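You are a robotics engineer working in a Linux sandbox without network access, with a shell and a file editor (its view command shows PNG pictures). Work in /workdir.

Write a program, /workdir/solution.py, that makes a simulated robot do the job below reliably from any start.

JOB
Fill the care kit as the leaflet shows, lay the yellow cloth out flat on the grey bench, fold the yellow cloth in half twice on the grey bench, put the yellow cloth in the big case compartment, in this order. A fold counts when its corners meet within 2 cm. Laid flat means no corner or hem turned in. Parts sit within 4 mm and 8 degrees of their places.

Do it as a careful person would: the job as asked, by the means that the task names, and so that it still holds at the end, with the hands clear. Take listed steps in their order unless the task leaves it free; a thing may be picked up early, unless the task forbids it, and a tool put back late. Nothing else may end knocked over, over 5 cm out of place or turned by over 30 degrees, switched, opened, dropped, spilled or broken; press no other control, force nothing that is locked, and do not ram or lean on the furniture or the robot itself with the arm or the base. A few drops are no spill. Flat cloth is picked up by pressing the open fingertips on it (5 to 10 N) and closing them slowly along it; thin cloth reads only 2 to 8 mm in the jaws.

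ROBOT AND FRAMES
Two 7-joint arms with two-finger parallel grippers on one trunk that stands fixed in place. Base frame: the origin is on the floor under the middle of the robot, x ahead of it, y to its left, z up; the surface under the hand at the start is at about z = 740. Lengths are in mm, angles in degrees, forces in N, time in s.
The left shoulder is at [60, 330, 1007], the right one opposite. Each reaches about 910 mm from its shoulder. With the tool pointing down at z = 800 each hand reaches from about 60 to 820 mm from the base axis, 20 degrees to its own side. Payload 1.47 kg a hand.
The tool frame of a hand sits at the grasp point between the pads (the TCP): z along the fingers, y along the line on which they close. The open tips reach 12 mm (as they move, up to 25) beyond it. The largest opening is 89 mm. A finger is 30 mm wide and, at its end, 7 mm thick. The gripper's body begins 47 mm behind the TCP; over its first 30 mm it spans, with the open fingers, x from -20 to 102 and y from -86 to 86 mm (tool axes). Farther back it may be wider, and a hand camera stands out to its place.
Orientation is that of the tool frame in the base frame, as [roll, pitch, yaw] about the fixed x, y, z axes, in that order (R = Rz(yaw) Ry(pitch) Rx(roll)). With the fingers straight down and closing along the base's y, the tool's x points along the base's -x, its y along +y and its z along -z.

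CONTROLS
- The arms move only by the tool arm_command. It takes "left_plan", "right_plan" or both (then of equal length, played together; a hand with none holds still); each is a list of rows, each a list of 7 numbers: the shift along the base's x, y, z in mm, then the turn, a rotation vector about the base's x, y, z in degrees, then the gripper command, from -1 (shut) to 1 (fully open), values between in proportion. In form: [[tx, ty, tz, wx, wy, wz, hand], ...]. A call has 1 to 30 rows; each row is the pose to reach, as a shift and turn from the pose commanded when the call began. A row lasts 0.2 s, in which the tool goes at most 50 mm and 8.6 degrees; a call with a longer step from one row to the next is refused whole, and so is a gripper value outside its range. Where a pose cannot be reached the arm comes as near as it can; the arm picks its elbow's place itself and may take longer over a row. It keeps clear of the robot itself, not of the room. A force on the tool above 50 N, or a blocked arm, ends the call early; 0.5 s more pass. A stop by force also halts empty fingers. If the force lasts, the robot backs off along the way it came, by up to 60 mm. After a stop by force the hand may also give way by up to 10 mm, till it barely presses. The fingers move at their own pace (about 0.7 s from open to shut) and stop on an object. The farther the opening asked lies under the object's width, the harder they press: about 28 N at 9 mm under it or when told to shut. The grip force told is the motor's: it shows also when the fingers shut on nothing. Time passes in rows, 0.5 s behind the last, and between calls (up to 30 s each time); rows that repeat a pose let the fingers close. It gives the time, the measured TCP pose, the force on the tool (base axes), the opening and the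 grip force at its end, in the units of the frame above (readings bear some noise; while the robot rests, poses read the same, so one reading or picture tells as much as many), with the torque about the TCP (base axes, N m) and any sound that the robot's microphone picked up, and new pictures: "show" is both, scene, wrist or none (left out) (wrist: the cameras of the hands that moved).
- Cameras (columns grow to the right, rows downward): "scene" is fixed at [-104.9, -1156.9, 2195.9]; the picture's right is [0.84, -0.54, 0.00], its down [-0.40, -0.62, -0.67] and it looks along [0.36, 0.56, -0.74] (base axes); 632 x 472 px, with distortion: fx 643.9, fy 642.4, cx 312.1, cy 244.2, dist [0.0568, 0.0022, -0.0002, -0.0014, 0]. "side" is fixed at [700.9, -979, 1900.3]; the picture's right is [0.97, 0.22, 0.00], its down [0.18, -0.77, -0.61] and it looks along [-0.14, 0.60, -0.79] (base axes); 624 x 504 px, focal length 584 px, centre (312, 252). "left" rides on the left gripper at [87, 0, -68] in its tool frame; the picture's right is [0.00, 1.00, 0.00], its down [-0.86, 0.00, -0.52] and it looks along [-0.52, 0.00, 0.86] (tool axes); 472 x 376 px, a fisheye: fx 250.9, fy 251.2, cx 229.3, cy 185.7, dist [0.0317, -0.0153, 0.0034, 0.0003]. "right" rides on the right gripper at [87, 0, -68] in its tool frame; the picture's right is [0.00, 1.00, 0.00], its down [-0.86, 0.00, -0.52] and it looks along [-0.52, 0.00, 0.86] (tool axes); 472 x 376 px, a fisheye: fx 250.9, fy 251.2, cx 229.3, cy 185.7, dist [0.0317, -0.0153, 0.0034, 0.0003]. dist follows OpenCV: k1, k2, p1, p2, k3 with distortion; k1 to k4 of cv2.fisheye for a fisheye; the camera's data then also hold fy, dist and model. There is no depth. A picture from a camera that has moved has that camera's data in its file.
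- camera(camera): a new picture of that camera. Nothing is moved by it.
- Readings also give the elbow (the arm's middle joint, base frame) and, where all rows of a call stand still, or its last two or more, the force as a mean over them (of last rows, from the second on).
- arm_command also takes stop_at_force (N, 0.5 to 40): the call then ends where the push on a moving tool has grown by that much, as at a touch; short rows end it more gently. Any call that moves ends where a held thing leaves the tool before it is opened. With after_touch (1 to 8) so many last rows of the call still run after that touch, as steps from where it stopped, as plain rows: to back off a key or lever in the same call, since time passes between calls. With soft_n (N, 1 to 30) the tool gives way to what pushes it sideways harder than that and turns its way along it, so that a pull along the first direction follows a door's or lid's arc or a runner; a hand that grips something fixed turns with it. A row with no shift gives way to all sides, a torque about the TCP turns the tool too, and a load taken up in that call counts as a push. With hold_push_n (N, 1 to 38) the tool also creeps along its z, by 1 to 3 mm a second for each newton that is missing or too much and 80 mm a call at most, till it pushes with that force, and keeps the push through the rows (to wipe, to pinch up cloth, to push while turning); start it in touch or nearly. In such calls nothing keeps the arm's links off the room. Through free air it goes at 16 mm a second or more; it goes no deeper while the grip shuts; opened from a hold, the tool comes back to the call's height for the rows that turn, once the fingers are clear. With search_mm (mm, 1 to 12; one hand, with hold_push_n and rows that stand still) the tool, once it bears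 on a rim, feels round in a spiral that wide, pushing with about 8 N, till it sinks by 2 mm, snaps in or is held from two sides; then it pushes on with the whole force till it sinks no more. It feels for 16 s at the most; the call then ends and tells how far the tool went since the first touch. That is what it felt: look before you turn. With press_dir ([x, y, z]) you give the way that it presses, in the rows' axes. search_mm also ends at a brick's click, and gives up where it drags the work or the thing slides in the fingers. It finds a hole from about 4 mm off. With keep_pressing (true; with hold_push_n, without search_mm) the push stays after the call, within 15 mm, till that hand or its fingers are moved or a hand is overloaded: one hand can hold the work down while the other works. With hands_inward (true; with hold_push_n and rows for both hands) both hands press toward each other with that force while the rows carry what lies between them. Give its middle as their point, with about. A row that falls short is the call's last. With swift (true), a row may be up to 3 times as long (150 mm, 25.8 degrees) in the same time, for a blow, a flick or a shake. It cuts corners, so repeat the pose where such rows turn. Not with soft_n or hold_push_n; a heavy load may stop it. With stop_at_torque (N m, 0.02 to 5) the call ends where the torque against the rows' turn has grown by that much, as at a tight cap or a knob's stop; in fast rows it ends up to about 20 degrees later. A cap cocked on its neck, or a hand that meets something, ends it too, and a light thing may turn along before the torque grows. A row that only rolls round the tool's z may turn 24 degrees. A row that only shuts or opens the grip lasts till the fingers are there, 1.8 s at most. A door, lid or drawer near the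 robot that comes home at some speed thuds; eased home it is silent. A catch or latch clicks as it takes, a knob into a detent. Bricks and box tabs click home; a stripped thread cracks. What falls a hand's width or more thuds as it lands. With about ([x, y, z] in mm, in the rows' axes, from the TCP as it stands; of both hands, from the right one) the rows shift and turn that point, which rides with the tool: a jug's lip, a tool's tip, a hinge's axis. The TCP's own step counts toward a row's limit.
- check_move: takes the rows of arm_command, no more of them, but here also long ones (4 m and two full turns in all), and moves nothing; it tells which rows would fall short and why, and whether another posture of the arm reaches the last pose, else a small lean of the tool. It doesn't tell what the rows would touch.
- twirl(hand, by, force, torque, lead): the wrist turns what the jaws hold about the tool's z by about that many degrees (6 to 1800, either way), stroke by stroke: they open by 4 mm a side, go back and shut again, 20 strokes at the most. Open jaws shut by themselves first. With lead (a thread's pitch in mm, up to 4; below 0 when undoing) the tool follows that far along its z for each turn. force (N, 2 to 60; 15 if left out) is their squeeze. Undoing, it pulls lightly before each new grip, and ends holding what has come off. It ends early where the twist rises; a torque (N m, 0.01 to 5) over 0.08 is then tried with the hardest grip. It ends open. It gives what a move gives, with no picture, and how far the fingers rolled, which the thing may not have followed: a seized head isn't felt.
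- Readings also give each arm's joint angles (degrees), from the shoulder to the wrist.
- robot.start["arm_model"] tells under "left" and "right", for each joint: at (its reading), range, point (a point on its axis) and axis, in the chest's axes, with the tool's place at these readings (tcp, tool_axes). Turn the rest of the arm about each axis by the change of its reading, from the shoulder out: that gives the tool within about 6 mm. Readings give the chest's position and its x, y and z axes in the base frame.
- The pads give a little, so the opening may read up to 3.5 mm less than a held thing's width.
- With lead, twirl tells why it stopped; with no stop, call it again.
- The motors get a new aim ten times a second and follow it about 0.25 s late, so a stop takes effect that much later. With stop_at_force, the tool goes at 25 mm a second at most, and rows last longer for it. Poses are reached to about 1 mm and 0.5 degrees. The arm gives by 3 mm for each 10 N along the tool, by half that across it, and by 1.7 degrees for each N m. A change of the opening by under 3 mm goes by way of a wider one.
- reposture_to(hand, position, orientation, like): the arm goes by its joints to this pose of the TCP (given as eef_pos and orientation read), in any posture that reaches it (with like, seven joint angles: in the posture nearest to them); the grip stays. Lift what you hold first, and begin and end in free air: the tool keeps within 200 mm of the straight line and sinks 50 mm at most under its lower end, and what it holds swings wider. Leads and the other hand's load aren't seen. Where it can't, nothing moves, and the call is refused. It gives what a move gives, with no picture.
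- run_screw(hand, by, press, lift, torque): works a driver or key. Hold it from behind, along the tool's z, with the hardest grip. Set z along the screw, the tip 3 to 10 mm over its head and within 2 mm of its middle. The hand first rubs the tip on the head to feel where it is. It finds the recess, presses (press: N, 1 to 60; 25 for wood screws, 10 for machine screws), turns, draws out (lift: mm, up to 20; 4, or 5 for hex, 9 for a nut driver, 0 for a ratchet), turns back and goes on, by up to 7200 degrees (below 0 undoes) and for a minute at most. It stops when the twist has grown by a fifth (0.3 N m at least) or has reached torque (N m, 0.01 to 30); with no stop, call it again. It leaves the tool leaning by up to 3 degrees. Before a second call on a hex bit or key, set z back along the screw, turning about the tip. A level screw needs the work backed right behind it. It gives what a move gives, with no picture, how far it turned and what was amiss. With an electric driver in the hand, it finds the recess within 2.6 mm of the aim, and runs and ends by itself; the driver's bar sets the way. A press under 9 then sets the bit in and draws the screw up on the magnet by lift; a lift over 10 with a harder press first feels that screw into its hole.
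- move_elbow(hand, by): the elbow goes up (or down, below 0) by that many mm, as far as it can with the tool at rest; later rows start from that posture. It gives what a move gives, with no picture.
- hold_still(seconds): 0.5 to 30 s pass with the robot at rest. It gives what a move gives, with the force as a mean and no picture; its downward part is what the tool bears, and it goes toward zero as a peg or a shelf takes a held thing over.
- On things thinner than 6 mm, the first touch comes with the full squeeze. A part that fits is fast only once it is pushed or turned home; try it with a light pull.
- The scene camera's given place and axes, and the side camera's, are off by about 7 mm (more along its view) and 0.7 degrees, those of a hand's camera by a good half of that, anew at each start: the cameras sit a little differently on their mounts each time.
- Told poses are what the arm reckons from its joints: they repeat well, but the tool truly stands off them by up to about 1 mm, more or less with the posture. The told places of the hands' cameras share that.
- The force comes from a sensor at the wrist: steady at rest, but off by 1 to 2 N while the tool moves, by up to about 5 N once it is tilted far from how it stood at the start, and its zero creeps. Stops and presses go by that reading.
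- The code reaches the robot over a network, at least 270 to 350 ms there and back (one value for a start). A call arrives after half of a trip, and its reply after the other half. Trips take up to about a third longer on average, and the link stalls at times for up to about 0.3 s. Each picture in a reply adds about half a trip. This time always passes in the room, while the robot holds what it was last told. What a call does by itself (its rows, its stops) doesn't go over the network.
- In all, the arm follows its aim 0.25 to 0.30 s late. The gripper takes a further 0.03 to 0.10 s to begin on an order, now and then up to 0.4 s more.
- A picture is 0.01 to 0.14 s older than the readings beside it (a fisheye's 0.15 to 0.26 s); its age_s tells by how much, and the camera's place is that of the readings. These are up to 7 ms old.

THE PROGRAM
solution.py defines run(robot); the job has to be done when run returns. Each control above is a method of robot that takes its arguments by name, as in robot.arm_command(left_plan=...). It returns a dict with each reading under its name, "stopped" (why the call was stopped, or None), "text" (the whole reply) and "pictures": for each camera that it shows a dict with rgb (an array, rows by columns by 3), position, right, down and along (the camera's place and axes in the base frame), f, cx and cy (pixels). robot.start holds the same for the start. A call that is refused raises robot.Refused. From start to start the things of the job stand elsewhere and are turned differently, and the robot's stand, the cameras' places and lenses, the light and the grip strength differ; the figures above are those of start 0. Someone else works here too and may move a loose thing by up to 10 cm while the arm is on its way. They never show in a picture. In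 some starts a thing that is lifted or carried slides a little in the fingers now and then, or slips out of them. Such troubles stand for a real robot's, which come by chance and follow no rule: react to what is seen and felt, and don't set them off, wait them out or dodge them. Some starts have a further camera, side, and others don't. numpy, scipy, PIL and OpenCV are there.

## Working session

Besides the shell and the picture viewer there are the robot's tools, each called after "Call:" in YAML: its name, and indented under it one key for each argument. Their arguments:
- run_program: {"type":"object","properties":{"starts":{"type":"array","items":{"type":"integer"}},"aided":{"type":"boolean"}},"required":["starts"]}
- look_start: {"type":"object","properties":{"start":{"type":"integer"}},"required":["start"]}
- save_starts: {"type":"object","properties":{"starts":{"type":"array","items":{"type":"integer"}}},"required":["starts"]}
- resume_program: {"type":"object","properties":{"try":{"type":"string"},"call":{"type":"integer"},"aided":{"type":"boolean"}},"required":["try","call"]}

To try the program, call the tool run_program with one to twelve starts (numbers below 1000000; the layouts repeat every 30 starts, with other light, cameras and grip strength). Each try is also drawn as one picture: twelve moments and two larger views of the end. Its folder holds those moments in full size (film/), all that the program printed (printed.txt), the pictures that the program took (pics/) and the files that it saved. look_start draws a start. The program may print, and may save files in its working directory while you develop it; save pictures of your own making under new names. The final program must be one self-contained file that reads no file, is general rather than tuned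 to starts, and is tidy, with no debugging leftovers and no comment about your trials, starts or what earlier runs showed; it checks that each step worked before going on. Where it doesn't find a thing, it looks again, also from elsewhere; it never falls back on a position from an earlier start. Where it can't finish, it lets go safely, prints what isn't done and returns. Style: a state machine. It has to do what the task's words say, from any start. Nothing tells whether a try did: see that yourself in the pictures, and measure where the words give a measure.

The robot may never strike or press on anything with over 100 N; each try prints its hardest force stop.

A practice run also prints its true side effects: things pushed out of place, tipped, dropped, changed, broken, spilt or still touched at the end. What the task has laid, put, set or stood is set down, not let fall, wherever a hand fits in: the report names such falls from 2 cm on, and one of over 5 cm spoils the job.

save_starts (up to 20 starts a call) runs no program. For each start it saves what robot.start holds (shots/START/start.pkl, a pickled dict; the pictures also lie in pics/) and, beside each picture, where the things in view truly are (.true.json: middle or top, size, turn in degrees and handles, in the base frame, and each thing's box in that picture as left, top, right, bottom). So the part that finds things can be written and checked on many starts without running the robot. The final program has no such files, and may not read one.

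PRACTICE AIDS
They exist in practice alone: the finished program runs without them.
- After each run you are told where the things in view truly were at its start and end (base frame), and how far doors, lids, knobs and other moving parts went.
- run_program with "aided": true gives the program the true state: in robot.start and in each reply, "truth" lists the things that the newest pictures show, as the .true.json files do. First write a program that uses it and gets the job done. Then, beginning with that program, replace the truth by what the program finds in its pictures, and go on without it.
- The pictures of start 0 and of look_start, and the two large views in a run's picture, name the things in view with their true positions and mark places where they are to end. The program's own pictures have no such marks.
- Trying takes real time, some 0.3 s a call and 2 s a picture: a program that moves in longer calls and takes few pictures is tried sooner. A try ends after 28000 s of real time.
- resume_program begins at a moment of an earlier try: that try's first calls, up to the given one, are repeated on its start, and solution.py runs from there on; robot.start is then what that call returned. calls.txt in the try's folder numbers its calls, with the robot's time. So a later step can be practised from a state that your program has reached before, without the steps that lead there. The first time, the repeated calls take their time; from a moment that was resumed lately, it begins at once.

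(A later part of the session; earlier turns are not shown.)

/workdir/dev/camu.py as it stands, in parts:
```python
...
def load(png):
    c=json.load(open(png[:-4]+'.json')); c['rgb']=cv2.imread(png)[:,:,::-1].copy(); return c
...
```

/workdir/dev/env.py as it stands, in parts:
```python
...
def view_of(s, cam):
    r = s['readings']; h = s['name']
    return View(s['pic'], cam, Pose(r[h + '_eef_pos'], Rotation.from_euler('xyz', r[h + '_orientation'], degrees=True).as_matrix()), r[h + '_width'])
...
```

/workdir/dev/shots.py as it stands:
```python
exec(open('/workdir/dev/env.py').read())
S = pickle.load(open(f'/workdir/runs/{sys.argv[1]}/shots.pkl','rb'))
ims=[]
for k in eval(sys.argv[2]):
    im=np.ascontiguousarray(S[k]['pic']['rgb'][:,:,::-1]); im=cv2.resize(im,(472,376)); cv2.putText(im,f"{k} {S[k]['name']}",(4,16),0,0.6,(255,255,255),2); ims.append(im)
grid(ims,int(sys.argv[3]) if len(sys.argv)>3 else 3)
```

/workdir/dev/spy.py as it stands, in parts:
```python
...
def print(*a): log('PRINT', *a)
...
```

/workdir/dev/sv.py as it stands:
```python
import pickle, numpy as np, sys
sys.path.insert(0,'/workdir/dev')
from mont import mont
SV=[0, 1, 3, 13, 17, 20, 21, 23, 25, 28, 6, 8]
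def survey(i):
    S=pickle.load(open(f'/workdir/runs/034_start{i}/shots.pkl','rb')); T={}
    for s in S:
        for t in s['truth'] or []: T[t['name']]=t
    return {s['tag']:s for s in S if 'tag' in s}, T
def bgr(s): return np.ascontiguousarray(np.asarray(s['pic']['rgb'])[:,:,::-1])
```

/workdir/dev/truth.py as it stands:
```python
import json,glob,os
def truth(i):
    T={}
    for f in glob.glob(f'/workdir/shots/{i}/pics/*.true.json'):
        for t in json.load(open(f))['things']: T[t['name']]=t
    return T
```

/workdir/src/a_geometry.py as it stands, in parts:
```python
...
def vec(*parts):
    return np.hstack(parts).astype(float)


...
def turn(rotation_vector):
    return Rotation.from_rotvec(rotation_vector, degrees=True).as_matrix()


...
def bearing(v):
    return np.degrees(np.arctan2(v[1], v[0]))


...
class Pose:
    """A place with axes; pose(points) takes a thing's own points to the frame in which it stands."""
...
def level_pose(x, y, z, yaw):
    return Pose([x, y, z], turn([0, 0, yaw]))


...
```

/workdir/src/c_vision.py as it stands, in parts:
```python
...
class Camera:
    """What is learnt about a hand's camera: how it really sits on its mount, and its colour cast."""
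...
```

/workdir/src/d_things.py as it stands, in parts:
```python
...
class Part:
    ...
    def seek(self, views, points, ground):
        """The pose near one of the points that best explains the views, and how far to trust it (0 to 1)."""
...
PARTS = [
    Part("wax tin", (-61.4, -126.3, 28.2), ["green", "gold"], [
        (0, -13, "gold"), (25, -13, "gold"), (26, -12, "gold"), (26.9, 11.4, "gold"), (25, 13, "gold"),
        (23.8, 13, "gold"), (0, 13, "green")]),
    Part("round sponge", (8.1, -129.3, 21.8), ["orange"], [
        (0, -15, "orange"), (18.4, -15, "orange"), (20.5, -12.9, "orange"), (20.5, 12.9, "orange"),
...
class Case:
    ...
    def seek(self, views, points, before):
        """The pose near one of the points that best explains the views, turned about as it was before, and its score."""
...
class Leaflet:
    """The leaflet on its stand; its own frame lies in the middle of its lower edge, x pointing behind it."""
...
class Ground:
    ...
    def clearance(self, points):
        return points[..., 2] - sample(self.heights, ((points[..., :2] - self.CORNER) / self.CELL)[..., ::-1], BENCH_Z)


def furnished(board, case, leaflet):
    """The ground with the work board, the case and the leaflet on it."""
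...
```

```bash
cd /workdir; grep -n "PRINT\|STATE\|find_parts\|choose_move" runs/050_start60/log.txt | cut -c1-330 | sed -n '1,12p;26,48p'; grep -n "STATE drag_part" -A22 runs/050_start60/log.txt | cut -c1-220 | head -24; sed -n 1,231p src/d_things.py
```

```text
1:STATE get_ready
5:STATE find_case
15:STATE find_parts
25:   > find_parts ['wax tin [ 498.9 -204.6  768.2] t93 TRUE [499.0, -196.0, 760.0] t17', 'round sponge [ 501.5 -603.1  760. ] t23 TRUE [502.0, -604.0, 761.0] t21', 'oil bottle [ 572.4 -247.6  790. ] t0 TRUE [573.0, -247.0, 790.0] t0', 'saddle brush [ 668.9 -324.7  755.1] t180 TRUE [669.0, -324.0, 756.0] t180', 'grease tub [ 508
26:STATE choose_move
27:   > choose_move wax tin set_aside grip [12.  0. 15.] pitch 60 open 67 from [ 498.9 -204.6  768.2] t93 [-88.   1. -33.] to [ 423. -731.  753.] [ 90.  -0. -60.] cpu0.5
28:STATE take_part
37:STATE set_aside
53:STATE choose_move
54:   > choose_move wax tin seat_part grip [ 0.  0. 23.] pitch 0 open 67 from [ 423.  -731.6  753. ] t0 [76.  0. -0.] to [ 281. -527.  783.] [-149.   -0.   -0.] cpu0.1
55:STATE take_part
59:PRINT take_part: the wax tin is no longer where it was seen
151:STATE choose_move
152:   > choose_move round sponge seat_part grip [ 0.  0. 23.] pitch 0 open 55 from [ 501.3 -603.   759.7] t23 [90.  0. 23.] to [ 350. -530.  785.] [138.  -0.   0.] cpu0.1
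153:STATE take_part
161:STATE seat_part
180:STATE choose_move
181:   > choose_move oil bottle seat_part grip [0. 0. 6.] pitch 0 open 43 from [ 572.5 -247.5  790. ] t0 [-98.  -0.   0.] to [ 410. -530.  808.] [145.  -0.   0.] cpu0.2
182:STATE take_part
190:STATE seat_part
209:STATE choose_move
210:   > choose_move oil bottle 0 grip [0. 0. 6.] pitch 0 open 43 from [ 572.5 -247.5  790. ] t0 [-98.  -0.   0.] to [ 410. -530.  808.] [145.  -0.   0.] cpu0.0
211:STATE drag_part
216:STATE find_parts
226:   > find_parts ['saddle brush [ 630.4 -369.4  756.5] t180 TRUE [630.0, -369.0, 756.0] t180', 'grease tub [ 508.5 -367.7  770. ] t0 TRUE [509.0, -367.0, 770.0] t0', 'paint bottle [ 596.5 -495.4  777. ] t0 TRUE [597.0, -495.0, 777.0] t0'] cpu1.7
227:STATE choose_move
228:   > choose_move saddle brush hand_over grip [-28.  -0. -21.] pitch 180 open 43 from [ 630.4 -369.4  756.5] t180 [88.  0. -0.] to [430.   0. 930.] [-180.   -0.   45.] cpu0.0
229:STATE take_part
238:STATE hand_over
240:PRINT hand_over: stopped in row 7 (right hand): the held thing left the tool; the commanded pose is now the measured one
241:STATE recover
242:STATE recover_kit
247:STATE find_case
257:STATE find_parts
267:   > find_parts ['saddle brush [ 668.1 -360.7  753.3] t83 TRUE [669.0, -360.0, 755.0] t83', 'grease tub [ 508.3 -367.1  770. ] t0 TRUE [509.0, -367.0, 770.0] t0', 'paint bottle [ 596.4 -495.4  774.4] t0 TRUE [597.0, -495.0, 777.0] t0'] cpu1.7
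211:STATE drag_part
212-  #118 [268.7 r5] arm_com   R [669.4, -324.1, 821.8] y90 j7 57 w0.0 F[0.1, 0.3, 0.0] 
213-  #119 [271.9 r5] arm_com   R [669.5, -324.8, 797.2] y90 j7 57 w0.0 F[0.2, 0.4, 0.8] stopped in row 12 (right hand): the force on the tool changed by as much as
214-  #120 [276.5 r9] arm_com   R [631.4, -369.4, 797.1] y90 j7 49 w0.0 F[0.5, 1.7, 3.8] 
215-  #121 [278.4 r3] arm_com   R [630.1, -369.8, 885.2] y90 j7 52 w0.0 F[-0.1, 0.3, 0.1] 
216-STATE find_parts
217-  #122 [280.8 r3] arm_com   R [532.1, -320.2, 980.0] y70 j7 73 w88.7 F[0.0, 0.5, 0.1] 
218-  #123 [None r2] camera right shot38 
219-  #124 [284.3 r4] arm_com   R [531.7, -540.5, 980.7] y70 j7 54 w88.7 F[0.1, 0.4, 0.0] 
220-  #125 [None r2] camera right shot39 
221-  #126 [290.0 r7] arm_com   R [532.8, -497.1, 980.0] y-128 j7 -83 w88.7 F[-0.2, 0.4, 0.0] 
222-  #127 [293.1 r5] arm_com   R [531.5, -480.7, 980.9] y-70 j7 -136 w88.7 F[-0.1, 0.5, -0.1] 
223-  #128 [None r2] camera right shot40 
224-  #129 [296.5 r4] arm_com   R [532.0, -261.6, 980.7] y-70 j7 -104 w88.7 F[0.0, 0.2, 0.1] 
225-  #130 [None r3] camera right shot41 
226-   > find_parts ['saddle brush [ 630.4 -369.4  756.5] t180 TRUE [630.0, -369.0, 756.0] t180', 'grease tub [ 508.5 -367.7  770. ] t0 TRUE [509.0, -367.0, 770.0] t0', 'paint bottle [ 596.5 -495.4  777. ] t0 TRUE [597.0
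227-STATE choose_move
228-   > choose_move saddle brush hand_over grip [-28.  -0. -21.] pitch 180 open 43 from [ 630.4 -369.4  756.5] t180 [88.  0. -0.] to [430.   0. 930.] [-180.   -0.   45.] cpu0.0
229-STATE take_part
230-  #131 [303.9 r7] arm_com   R [609.0, -368.7, 901.7] y131 j7 21 w43.2 F[0.2, 0.6, 0.1] 
231-  #132 [306.5 r3] arm_com   R [629.0, -397.2, 879.5] y88 j7 57 w43.2 F[-0.4, 0.4, -0.1] 
232-  #133 [None r2] camera right shot42 
233-     fit saddle brush [-0.1  0.6 -0. ] [-0. -0.  0.] share 0.66 trust 0.66
--


# -------------------------------------------------------------------- things

class Part:
    """A part of the kit: a profile turned about its z axis and drawn out along x by stretch to each side.
    The profile runs from the middle of the bottom to the middle of the top as (radius, z, colour up to there)."""

    def __init__(self, name, pocket, marks, profile, stretch=0.0):
        self.name, self.pocket, self.marks, self.stretch = name, vec(pocket), marks, stretch
        self.profile = np.array([point[:2] for point in profile], float)
        self.colours = np.array([point[2] for point in profile[1:]])
        self.alike_when_flipped = len(set(self.colours)) == 1
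        self.radius, self.half_height = self.profile.max(0)
        self.slopes = unit(np.diff(self.profile, axis=0) @ [[0, -1], [1, 0]])
        self.skin = self.skin_patches(self.radius / 3.5 + stretch / 20)
        self.shell = self.skin_patches(1.5)[0]
        self.rims = np.vstack([self.around(radius, z, 6.0)[0] for radius, z in self.profile[1:-1]])

    def around(self, radius, z, spacing):
        """Points round the part at one height, with their level outward directions."""
        count = max(int(2 * np.pi * radius / spacing), 4)
        outward = np.c_[toward((np.arange(count) + 0.5) * 360 / count).T, np.zeros(count)]
        middles = np.sign(outward[:, :1]) * [self.stretch, 0, 0]
        along = np.arange(spacing / 2 - self.stretch, self.stretch, spacing)[:, None] * [1, 0, 0]
        outward = np.vstack([outward, 0 * along + [0, 1, 0], 0 * along - [0, 1, 0]])
        return np.vstack([middles, along, along]) + outward * radius + UP * z, outward

    def skin_patches(self, spacing):
        """Places, normals times area, and colours of small patches that cover the part."""
        places, normals, colours = [], [], []
        for first, last, slope, colour in zip(self.profile, self.profile[1:], self.slopes, self.colours):
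            count = int(np.ceil(norm(last - first) / spacing))
            for radius, z in first + np.outer(np.arange(count) + 0.5, last - first) / count:
                points, outward = self.around(radius, z, spacing)
                area = norm(last - first) / count * (2 * np.pi * radius + 4 * self.stretch) / len(points)
                places.append(points)
                normals.append((outward * slope[0] + UP * slope[1]) * area)
                colours += [colour] * len(points)
        return np.vstack(places), np.vstack(normals), np.array(colours)

    def distance(self, points):
        """Roughly how far points, in the part's own axes, lie outside it."""
        out = np.hypot(np.maximum(abs(points[..., 0]) - self.stretch, 0), points[..., 1])
        radius, z = self.profile[1:-1].T
        return outside_by(np.stack([out - np.interp(points[..., 2], z, radius), abs(points[..., 2]) - self.half_height], -1))

    def contours(self, eye):
        """Points and directions of the lines that show from an eye (own axes): outlines and changes of colour."""
        points, tangents = [], []
        for k in range(1, len(self.profile) - 1):
            ring, outward = self.around(*self.profile[k], 3.0)
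            lower, upper = (np.sum((outward * s[0] + UP * s[1]) * (eye - ring), -1) > 0 for s in self.slopes[k - 1:k + 1])
            shows = (lower != upper) | (lower & (self.colours[k - 1] != self.colours[k]))
            points.append(ring[shows])
            tangents.append(np.cross(UP, outward[shows]))
        for first, last, slope in zip(self.profile, self.profile[1:], self.slopes):
            for radius, z in np.linspace(first, last, int(norm(last - first) / 3) + 2)[1:-1] if slope[0] > 0.5 else []:
                for side in (-1, 1):
                    middle = vec(np.sign(-side * eye[1]) * self.stretch, 0, z)
                    cosine = (radius - slope[1] / slope[0] * (eye[2] - z)) / norm(eye[:2] - middle[:2])
                    if abs(cosine) < 1:
                        outward = vec(toward(bearing(eye - middle) + side * np.degrees(np.arccos(cosine))), 0)
                        points.append([middle + outward * radius])
                        tangents.append([UP * slope[0] - outward * slope[1]])
        points, tangents = np.vstack(points), np.vstack(tangents)
        sight = points[:, None] + unit(eye - points)[:, None] * np.arange(1, 70, 2)[:, None]
        free = self.distance(sight).min(1) > -0.25
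        return points[free], tangents[free], np.zeros(free.sum())

    def seek(self, views, points, ground):
        """The pose near one of the points that best explains the views, and how far to trust it (0 to 1)."""
        patches, _, colours = self.skin
        stances = np.array([turn([0, 0, yaw]) @ turn([roll, 0, 0]) for yaw in range(0, 360, 20) for roll in (0, 0, 25, 55, 90, 90, 180)])
        scatter = np.random.default_rng(1).normal(size=(len(stances), 3)) * 4
        leads = []
        for mark in self.marks:
            middle = patches[colours == mark].mean(0)
            for spot in colour_spots(views, mark, points, 6):
                seeing = [view for view in views if sample(view.clear, view.project(spot)) > 0]
                places = spot - stances @ middle + scatter
                if len(seeing) > 1:
                    leads.append((self.rest_and_rate(places, stances, seeing, ground).max(), places, middle, seeing))
        best = (None, 0.0)
        for _, places, middle, seeing in sorted(leads, key=lambda lead: -lead[0])[:3]:
            rough = evolve(lambda *poses: self.rest_and_rate(*poses, seeing, ground), places, stances, 5, 14)
            for start, bonus in [(rough, 1.0)] + [(level, 1.05) for level in self.levelled(rough, middle, ground)]:
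                pose, share = fit_to_edges(self, start, seeing, near(start, 3, 6))
                best = max(best, (pose, bonus * self.trust(pose, seeing, share)), key=lambda found: found[1])
            if best[1] > 0.55:
                break
        return best

    def trust(self, pose, views, share):
        """The share of contours found, lessened where too little of the part shows in its colours."""
        places, normals, colours = self.skin
        matched, in_sight = 0.0, 1.0
        for view, colour in product(views, set(colours)):
            points = pose(places[colours == colour])
            area = np.sum(normals[colours == colour] @ pose.axes.T * unit(view.pose().place - points), 1).clip(0)
            area *= COLOURS[colour][3] * sample(view.clear, view.project(points))
            matched += area @ (sample(view.evidence(colour), view.project(points)) > 0)
            in_sight += area.sum()
        return share * min(matched / in_sight / 0.25, 1)

    def rest_and_rate(self, places, axes, views, ground):
        """Lowers or raises the places till the part rests on the ground, and rates its colours there."""
        places[:, 2] -= self.height_over(ground, places, axes)
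        return colour_match(self, places, axes, views)

    def height_over(self, ground, places, axes):
        points = self.rims @ axes.transpose(0, 2, 1) + places[:, None]
        return ground.clearance(points).min(1)

    def levelled(self, pose, kept, ground):
        """Poses near this one in which the part stands or lies level, with its own point kept staying in place."""
        axis = pose.axes[:, 2]
        for level in (UP * np.sign(axis[2]), unit(axis * [1, 1, 0])):
            if angle_between(axis, level) < 65:
                axes = swing(axis, level) @ pose.axes
                place = pose(kept) - axes @ kept
                yield Pose(place - UP * self.height_over(ground, place[None], axes[None]), axes)

    def settled(self, pose, ground):
        """The pose made exactly level, if it nearly is and the ground under it lets it be so."""
        if self.alike_when_flipped and self.tilt(pose) > 90:
            pose = pose @ Pose(axes=turn([180, 0, 0]))
        quarter = min((0, 90, 180), key=lambda tilt: abs(tilt - self.tilt(pose)))
        up = {0: UP, 180: -UP, 90: unit(pose.axes[2] * [1 - bool(self.stretch), 1, 0])}[quarter]
        level = Pose(pose.place, swing(pose.axes @ up, UP) @ pose.axes)
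        level = level.raised(-self.height_over(ground, level.place[None], level.axes[None])[0])
        below = level(self.skin[0][self.skin[0] @ up < (self.skin[0] @ up).min() + 1.5])
        borne = np.mean(ground.clearance(below) < 2.5)
        return level if angle_between(pose.axes @ up, UP) < 9 and borne > 0.6 else pose

    def resting_doubt(self, pose):
        """Doubt for fit_to_edges about a part that was seen at rest before."""
        level = abs(pose.axes[2]).max() > 0.9999 or abs(pose.axes[2, 2]) < 0.001
        return near(pose, [3, 3, 0.2], [0.2, 0.2, 4]) if level else near(pose, [2, 2, 1], 4)

    def squeezed(self, held):
        """Its pose in tool axes once the pads have turned it square to them and pushed it to their middle."""
        across = held.axes[1] * [not self.stretch, 1, bool(self.stretch)]
        across = across * (abs(across) == abs(across).max()) if self.stretch else across
        return Pose(held.place * [1, 0, 1], swing(unit(held.axes @ across), [0, 1, 0]) @ held.axes)

    def tilt(self, pose):
        return angle_between(pose.axes[:, 2], UP)

    def seat(self):
        """Its pose in the case when it is in its pocket."""
        return Pose(vec(self.pocket[:2], Case.POCKET_FLOOR + self.half_height))


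def near(known, shift, tilt, axes=np.eye(3)):
    """Doubt for fit_to_edges: a pose lies about that far from the known one, along and about these axes."""
    return lambda pose: vec((pose.place - known.place) @ axes / shift, turn_vector(pose.axes @ known.axes.T) @ axes / tilt)


def outside_by(excess):
    """The distance from a box-like solid, given by how much each of its bounds is exceeded."""
    return norm(np.maximum(excess, 0)) + np.minimum(excess.max(-1), 0)


# In the leaflet's order: name, pocket (x, y in the case, and radius), colours to look for, profile.
PARTS = [
    Part("wax tin", (-61.4, -126.3, 28.2), ["green", "gold"], [
        (0, -13, "gold"), (25, -13, "gold"), (26, -12, "gold"), (26.9, 11.4, "gold"), (25, 13, "gold"),
        (23.8, 13, "gold"), (0, 13, "green")]),
    Part("round sponge", (8.1, -129.3, 21.8), ["orange"], [
        (0, -15, "orange"), (18.4, -15, "orange"), (20.5, -12.9, "orange"), (20.5, 12.9, "orange"),
        (18.4, 15, "orange"), (0, 15, "orange")]),
    Part("oil bottle", (67.5, -129.4, 15.8), ["brown"], [
        (0, -38, "brown"), (13.3, -38, "brown"), (14.7, -36.5, "brown"), (14.7, -21.5, "brown"), (14.7, 8.3, "label"),
        (14.6, 12.6, "brown"), (7.7, 24, "brown"), (9.4, 24.5, "white"), (9.3, 38, "white"), (0, 38, "white")]),
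    Part("saddle brush", (-46.4, -65.8, 15.8), ["handle", "bristle"], [
        (0, -16.5, "bristle"), (12.8, -16.5, "bristle"), (13.6, -0.7, "bristle"), (14.6, -0.2, "handle"),
        (14.6, 14.6, "handle"), (12.8, 16.5, "handle"), (0, 16.5, "handle")], stretch=31.6),
    Part("grease tub", (30.9, -67.9, 18.8), ["blue"], [
        (0, -18, "white"), (16.3, -18, "white"), (17.2, -17, "white"), (17.2, 7.7, "white"), (17.5, 7.9, "blue"),
        (17.4, 18, "blue"), (0, 18, "blue")]),
    Part("paint bottle", (78.5, -71.9, 12.8), ["red"], [
        (0, -25, "black"), (10.4, -25, "black"), (11.7, -23.5, "black"), (11.7, -11.2, "black"), (11.7, 5.6, "label"),
        (11.6, 7.5, "black"), (9.8, 11.3, "black"), (10.2, 11.9, "red"), (10.1, 25, "red"), (0, 25, "red")]),
]


def rectangle(x0, x1, y0, y1, z, spacing):
    return np.array([[x, y, z] for x in np.arange(x0 + spacing / 2, x1, spacing) for y in np.arange(y0 + spacing / 2, y1, spacing)])


class Case:
    """The case; its own frame lies in the middle of its rim, with the foam on the -y side."""
    RIM_Z, FLOOR, POCKET_FLOOR, FOAM_END = BENCH_Z + 42, -25.0, -12.0, -40.0
    COMPARTMENT = vec(0, 63)

    def __init__(self, filled=()):
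        foam, floor = rectangle(-100, 100, -165, -40, 0, 14), rectangle(-100, 100, -40, 165, -12, 14)
        for part in filled:
            foam = foam[part.distance(part.seat().own(foam)) > 2]
        places = np.vstack([foam, floor])
        self.skin = places, 0 * places + UP / len(places), np.array(["foam"] * len(foam) + ["wood"] * len(floor))
        self.open_pockets = []

    def seek(self, views, points, before):
        """The pose near one of the points that best explains the views, turned about as it was before, and its score."""
        best = (None, 0.0)
        for spot in colour_spots(views, "wood", points, 3):
            axes = turn(np.outer(np.linspace(-1, 1, 144), UP) * (30 if before else 180)) @ (before or Pose()).axes
            places = vec(spot[:2], self.RIM_Z) - axes @ [0, 60, 0] + np.random.default_rng(1).normal(size=(len(axes), 3)) * [25, 25, 0]
            pose = evolve(lambda *poses: colour_match(self, *poses, views), places, axes, [25, 25, 0], [0, 0, 12], 12)
            best = max(best, (pose, colour_match(self, pose.place[None], pose.axes[None], views)[0] / len(views)), key=lambda f: f[1])
            if best[1] > 0.45:
                break
        return best

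    def contours(self, eye):
        """The foam's outline and the rims of the open pockets, each running so that the lighter side is on its right."""
        z = self.FLOOR * (eye[1] > self.FOAM_END)
        sides = [((-95, -165, 0), (95, -165, 0)), ((100, -160, 0), (100, -45, 0)),
                 ((70, self.FOAM_END, z), (-70, self.FOAM_END, z)), ((-100, -45, 0), (-100, -160, 0))]
        points = [np.linspace(first, last, 30) for first, last in sides]
        tangents = [np.gradient(line, axis=0) for line in points]
        for part in self.open_pockets:
            ring, outward = part.around(part.pocket[2], 0, 5.0)
            points.append(ring + vec(part.pocket[:2], 0))
            tangents.append(np.cross(UP, outward))
        points = np.vstack(points)
        return points, unit(np.vstack(tangents)), np.ones(len(points))
```

```bash
cd /workdir; sed -n 233,246p runs/050_start60/log.txt | cut -c1-220; grep -h "^PRINT" runs/0{2,3,4,5}*/log.txt | grep -v "CRASH\|job is done\|Not done" | sed 's/row [0-9]*//; s/[0-9.]\+//g' | cut -c7-90 | sort | uniq -c | sort -rn | head -30; grep -c "STATE hand_over" runs/0{2,3,4,5}*/log.txt | grep -v ":0" | tr '\n' ' ' | sed 's#runs/##g; s#/log.txt##g'; grep -l "hand_over: stopped" runs/*/log.txt; cat dev/mock2.py
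```

```text
     fit saddle brush [-0.1  0.6 -0. ] [-0. -0.  0.] share 0.66 trust 0.66
  #134 [308.8 r2] arm_com   R [629.4, -396.9, 803.0] y88 j7 54 w43.2 F[-0.3, 0.4, 0.5] 
  #135 [311.0 r3] arm_com   R [629.1, -397.2, 777.7] y88 j7 53 w43.2 F[0.0, 0.5, 0.0] 
  #136 [312.7 r2] arm_com   R [628.9, -396.9, 777.3] y88 j7 53 w29.9 F[-0.4, 0.6, 0.0] 
  #137 [314.3 r3] arm_com   R [629.7, -396.8, 810.8] y88 j7 54 w29.9 F[-0.2, 0.4, 0.0] 
STATE hand_over
  #138 [316.5 r3] arm_com   R [579.8, -287.2, 849.7] y115 j7 34 w0.0 F[0.1, 1.3, -0.2] stopped in row 7 (right hand): the held thing left the tool; the commanded 
PRINT hand_over: stopped in row 7 (right hand): the held thing left the tool; the commanded pose is now the measured one
STATE recover
STATE recover_kit
  #139 [318.1 r2] arm_com   R [580.1, -287.8, 849.1] y114 j7 34 w42.8 F[-0.1, 0.2, 0.0] 
  #140 [319.7 r2] arm_com   R [580.3, -302.5, 912.2] y114 j7 37 w42.8 F[0.0, 0.7, -0.2] 
  #141 [321.0 r2] arm_com   R [580.0, -302.4, 960.5] y114 j7 41 w42.8 F[-0.2, 0.5, -0.2] 
  #142 [323.6 r3] repostu   R [399.8, -400.3, 1050.3] y90 j7 78 w42.8 F[-0.2, 0.5, 0.1] 
     45 choose_move: the wax tin is not in sight
     32 lay_out: the right hand did not get hold of the cloth
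     27 lay_out: the left hand did not get hold of the cloth
     24 fetch_corner: the left hand did not get hold of the cloth
     16 take_part: the wax tin is no longer where it was seen
     12 seat_part: stopped in  (right hand): the held thing left the tool; the commanded pos
     12 lay_out: the left hand fell short
     12 GAVE UP too many tries at find_parts
     11 fold_again: stopped in  (left hand): the force on the tool changed by as much as was
     11 KIT DONE
      8 drag_part: no grip fits the saddle brush
      8 choose_move: no grip fits the saddle brush
      7 find_cloth: the left hand fell short
      6 retrieve_cloth: the right hand did not get hold of the cloth
      5 lay_out: stopped in  (right hand): the held thing left the tool; the commanded pose 
      5 lay_out: stopped in  (left hand): the held thing left the tool; the commanded pose i
      4 gather_cloth: no corner of the cloth can be taken
      2 take_part: the paint bottle is no longer where it was seen
      2 take_part: the fingers met something above the wax tin
      2 take_part: the fingers met something above the saddle brush
      2 set_aside: stopped in  (right hand): the held thing left the tool; the commanded pos
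      2 recover_kit: the right hand fell short
      2 lay_out: the right hand fell short
      2 hand_over: stopped in  (right hand): the held thing left the tool; the commanded pos
      2 find_case: the case could not be measured
      2 carry_packet: stopped in  (left hand): the force on the tool changed by as much as w
      1 take_part: the right hand fell short
      1 take_part: the grease tub is no longer where it was seen
      1 take_part: the fingers did not close on the saddle brush
      1 take_part: the fingers did not close on the round sponge
036_start0:2 036_start20:1 036_start23:3 048_start53:1 050_start60:1 050_start80:1 runs/036_start23/log.txt
runs/048_start53/log.txt
runs/050_start60/log.txt
"""Kinematic stand-in for the kit states: python3 dev/mock2.py START..."""
import pickle, sys, os, numpy as np
sys.path.insert(0, '/workdir/dev'); os.chdir('/tmp')
from truth import truth
src = open('/workdir/solution.py').read(); exec(src)
FOUND = pickle.load(open('/workdir/dev/found.pkl', 'rb'))
class Mock:
    class Refused(Exception): pass
    def __init__(s, i):
        s.start = pickle.load(open(f'/workdir/shots/{i}/start.pkl', 'rb'))
        s.r = {k: v for k, v in s.start.items() if k not in ('pictures', 'arm_model')}
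        s.m = {h: ArmModel(s.start, h) for h in HANDS}; s.rows = 0
    def reply(s, text=''): return dict(s.r, stopped=None, text=text, pictures={})
    def put(s, h, p, R, q):
        s.r[h + '_eef_pos'] = [round(float(x), 1) for x in p]; s.r[h + '_orientation'] = list(Rotation.from_matrix(R).as_euler('xyz', degrees=True)); s.r[h + '_joint angles'] = list(q)
    def arm_command(s, show=None, **k):
        text = ''
        for h in HANDS:
            if h + '_plan' not in k: continue
            rows = np.array(k[h + '_plan']); s.rows += len(rows) + 4
            assert 1 <= len(rows) <= 30 and np.linalg.norm(np.diff(np.vstack([np.zeros(7), rows])[:, :3], axis=0), axis=1).max() <= (150 if k.get('swift') else 50)
            p0 = np.array(s.r[h + '_eef_pos']); R0 = Rotation.from_euler('xyz', s.r[h + '_orientation'], degrees=True).as_matrix(); Rl = R0
            for row in rows:
                p, R = p0 + row[:3], turn(row[3:6]) @ R0; assert norm(turn_vector(R @ Rl.T)) < 8.6; Rl = R
                q = s.m[h].solve(p, R, np.array(s.r[h + '_joint angles']) * [1, 1, 0.7, 1, 1, 1, 1], 1)
                if q is None: text += f'{h} hand out of reach {p.round()} {yaw_and_lean(R)}'; break
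                s.put(h, p, R, q); s.r[h + '_width'] = (row[6] + 1) * 44.4 or 2 * JOB[0].move.part.radius
        return s.reply(text)
    def reposture_to(s, hand, position, orientation, like):
        s.put(hand, position, Rotation.from_euler('xyz', orientation, degrees=True).as_matrix(), like); return s.reply()
JOB = [None]
class V:
    def __init__(s, p): s.hand_pose = p
    def hide(s, p): pass
def _view(s, hand): JOB[0] = s; return V(s.arms.pose(hand))
Worker.view = _view; fit_to_edges = lambda t, p, *a, **k: (p, 1.0); Part.trust = lambda *a: 1.0
for i in map(int, sys.argv[1:]):
    LOG = open(f'/tmp/mock_log{i}.txt', 'w'); T = truth(i); b = T['big case compartment']['top']; C = level_pose(b[0], b[1] - 63, 782, 0)
    Case.seek = lambda *a: (C, 1.0)
    if i in FOUND: L = Pose(*FOUND[i]['leaflet']); W = {k: Pose(*v) for k, v in FOUND[i]['parts'].items()}
    else:
        L = C @ Pose([345, 0, -42]); W = {}
        for p in PARTS:
            t = T.get(p.name)
            W[p.name] = Pose(t['centre'], turn([0, 0, t['yaw']]) @ turn([0, t['tilt'], 0])) if t else C @ Pose([0, -400, -42 + p.half_height])
    Leaflet.seek = lambda *a: (L, 1.0); Part.seek = lambda s, *a: (W[s.name], 1.0)
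    m = Mock(i); t = time.time(); _print = lambda *a: None; run(m); LOG.close()
    lines = open(f'/tmp/mock_log{i}.txt').read().split('\n')
    sys.stdout.write(f'{i} rows {m.rows} cpu {time.time()-t:.0f} ' + ' | '.join(l[6:90] if 'CRASH' not in l else '\n'.join(lines[k:k+20]) for k, l in enumerate(lines) if 'PRINT' in l) + ' ' + ' '.join(l[6:] for l in lines if l.startswith(('STATE set_', 'STATE hand'))) + '\n'); sys.stdout.flush()
```

```bash
cd /workdir; cat dev/env.py; sed -n 255,283p src/d_things.py; cat > dev/t21.py <<'E'
exec(open('/workdir/dev/env.py').read())
S = pickle.load(open('/workdir/runs/050_start60/shots.pkl','rb')); cam=Camera()
V=[view_of(s,cam) for s in S[4:12]]
C=level_pose(343,-400,782,0); B=C@Pose([72,0,-30]); L=Leaflet().seek(V[4:8],B@Pose([258,0,-12]))[0]; print(L.place,bearing(L.axes[:,0]))
G=furnished(B,C,L); p=PARTS[3]; P=Pose([668.1,-360.3,753.4],turn([0,0,86])@turn([83,0,0])); print(G.clearance(P(p.rims)).min())
for s in ([-15,0],[-30,0],[-45,0],[-60,0]): print(s,G.clearance(P(p.rims)+vec(s,0)).min())
E
OMP_NUM_THREADS=1 python3 dev/t21.py; python3 dev/shots.py 050_start60 "[-4,-3,-2,-1]" 4
```

```text
import sys, glob, os
sys.path.insert(0,'/workdir/dev')
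for f in sorted(glob.glob('/workdir/src/*.py')): exec(compile(open(f).read(), f, 'exec'))
from sv import *
np.set_printoptions(precision=2, suppress=True, linewidth=200)
def view_of(s, cam):
    r = s['readings']; h = s['name']
    return View(s['pic'], cam, Pose(r[h + '_eef_pos'], Rotation.from_euler('xyz', r[h + '_orientation'], degrees=True).as_matrix()), r[h + '_width'])
def case_of(T):
    b = T['big case compartment']['top']; return level_pose(b[0], b[1] - 63, 782, 0)
def draw(im, px, col=(0, 255, 0), k=1):
    for p in np.reshape(px, (-1, 2)): cv2.circle(im, (int((p[0] + .5) * k * 16 - 8), int((p[1] + .5) * k * 16 - 8)), 10, col, -1, cv2.LINE_AA, 4)
def true_pose(t):
    return Pose(t['centre'], turn([0, 0, t['yaw']])) if t['tilt'] == 0 else None
def crop(v, c, half=48, n=300, pts=None):
    eye = v.pose().place; d = unit(c - eye); r = unit(np.cross(d, UP)); u = np.cross(r, d)
    g = np.linspace(-half, half, n); P = c + g[None, :, None] * r - g[:, None, None] * u
    im = np.clip(sample(v.rgb, v.project(P)), 0, 255).astype(np.uint8)[:, :, ::-1].copy()
    if pts is not None:
        q = pts - eye; q = q * (norm(c - eye) / (q @ d))[:, None] + eye - c
        draw(im, (np.stack([q @ r, -q @ u], 1) + half) / (2 * half) * (n - 1))
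    return im
def level(z): return lambda p: vec((p.place[2] - z) / 0.05, p.axes[:2, 2] / 0.0005)
def calibrated(i, tags=('c0', 'c1', 'c2', 'first', 'p0', 'p2')):
    S, T = survey(i); cam = Camera(); view_of(S['first'], cam); case = Case(); C = case_of(T)
    V = [view_of(S[t], cam) for t in tags]
    C, q = fit_to_edges(case, C, V, level(782), (14, 8), True); case.open_pockets = PARTS
    C, q = fit_to_edges(case, C, V, level(782), (4, 2, 2), True)
    return S, T, cam, C, q
def shots_of(run):
    S = pickle.load(open(f'/workdir/runs/{run}/shots.pkl', 'rb')); cams = {h: Camera() for h in HANDS}
    return S, cams
def grid(ims, n=4):
    h = max(i.shape[0] for i in ims); w = max(i.shape[1] for i in ims)
    ims = [np.pad(i, ((0, h - i.shape[0]), (0, w - i.shape[1]), (0, 0))) for i in ims]; ims += [ims[0] * 0] * (-len(ims) % n)
    cv2.imwrite('/workdir/v/a.png', np.vstack([np.hstack(ims[k:k + n]) for k in range(0, len(ims), n)]))
def shot_after(run, pattern, nth=0, back=True):
    """number of the last shot taken before the nth log line with that pattern"""
    import re
    last, hits = None, []
    for l in open(f'/workdir/runs/{run}/log.txt'):
        m = re.search(r'shot(\d+)', l)
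        if m: last = int(m.group(1))
        if re.search(pattern, l): hits.append(last)
    return hits[nth]
class Ground:
    """A map of how high things stand on the bench."""
    CORNER, CELL = np.array([50.0, -950.0]), 2.0

    def __init__(self, heights=None):
        self.heights = np.full((550, 900), BENCH_Z, np.float32) if heights is None else heights

    def with_block(self, pose, low, high, top):
        """Adds a block over a rectangle of a level frame; top gives its height there from its x."""
        cells = np.moveaxis(np.indices(self.heights.shape), 0, -1) * self.CELL + self.CORNER
        own = (cells - pose.place[:2]) @ pose.axes[:2, :2]
        inside = ((own >= low) & (own <= high)).all(-1)
        return Ground(np.where(inside, np.maximum(pose.place[2] + top(own[..., 0]), self.heights), self.heights).astype(np.float32))

    def with_points(self, points):
        heights = self.heights.copy()
        cells = np.clip(np.round((points[:, :2] - self.CORNER) / self.CELL).astype(int), 0, np.array(heights.shape) - 1)
        np.maximum.at(heights, tuple(cells.T), points[:, 2])
        return Ground(heights)

    def widened(self, by):
        size = 2 * int(by / self.CELL) + 1
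        return Ground(cv2.dilate(self.heights, cv2.getStructuringElement(cv2.MORPH_ELLIPSE, (size, size))))

    def clearance(self, points):
        return points[..., 2] - sample(self.heights, ((points[..., :2] - self.CORNER) / self.CELL)[..., ::-1], BENCH_Z)


def furnished(board, case, leaflet):
[ 679.42 -400.43  740.  ] -5.443292177187654
-13.265202718261094
[-15, 0] -1.3154349071938896
[-30, 0] -1.3154349071938896
[-45, 0] -1.3154349071938896
[-60, 0] -13.31543490719389
```

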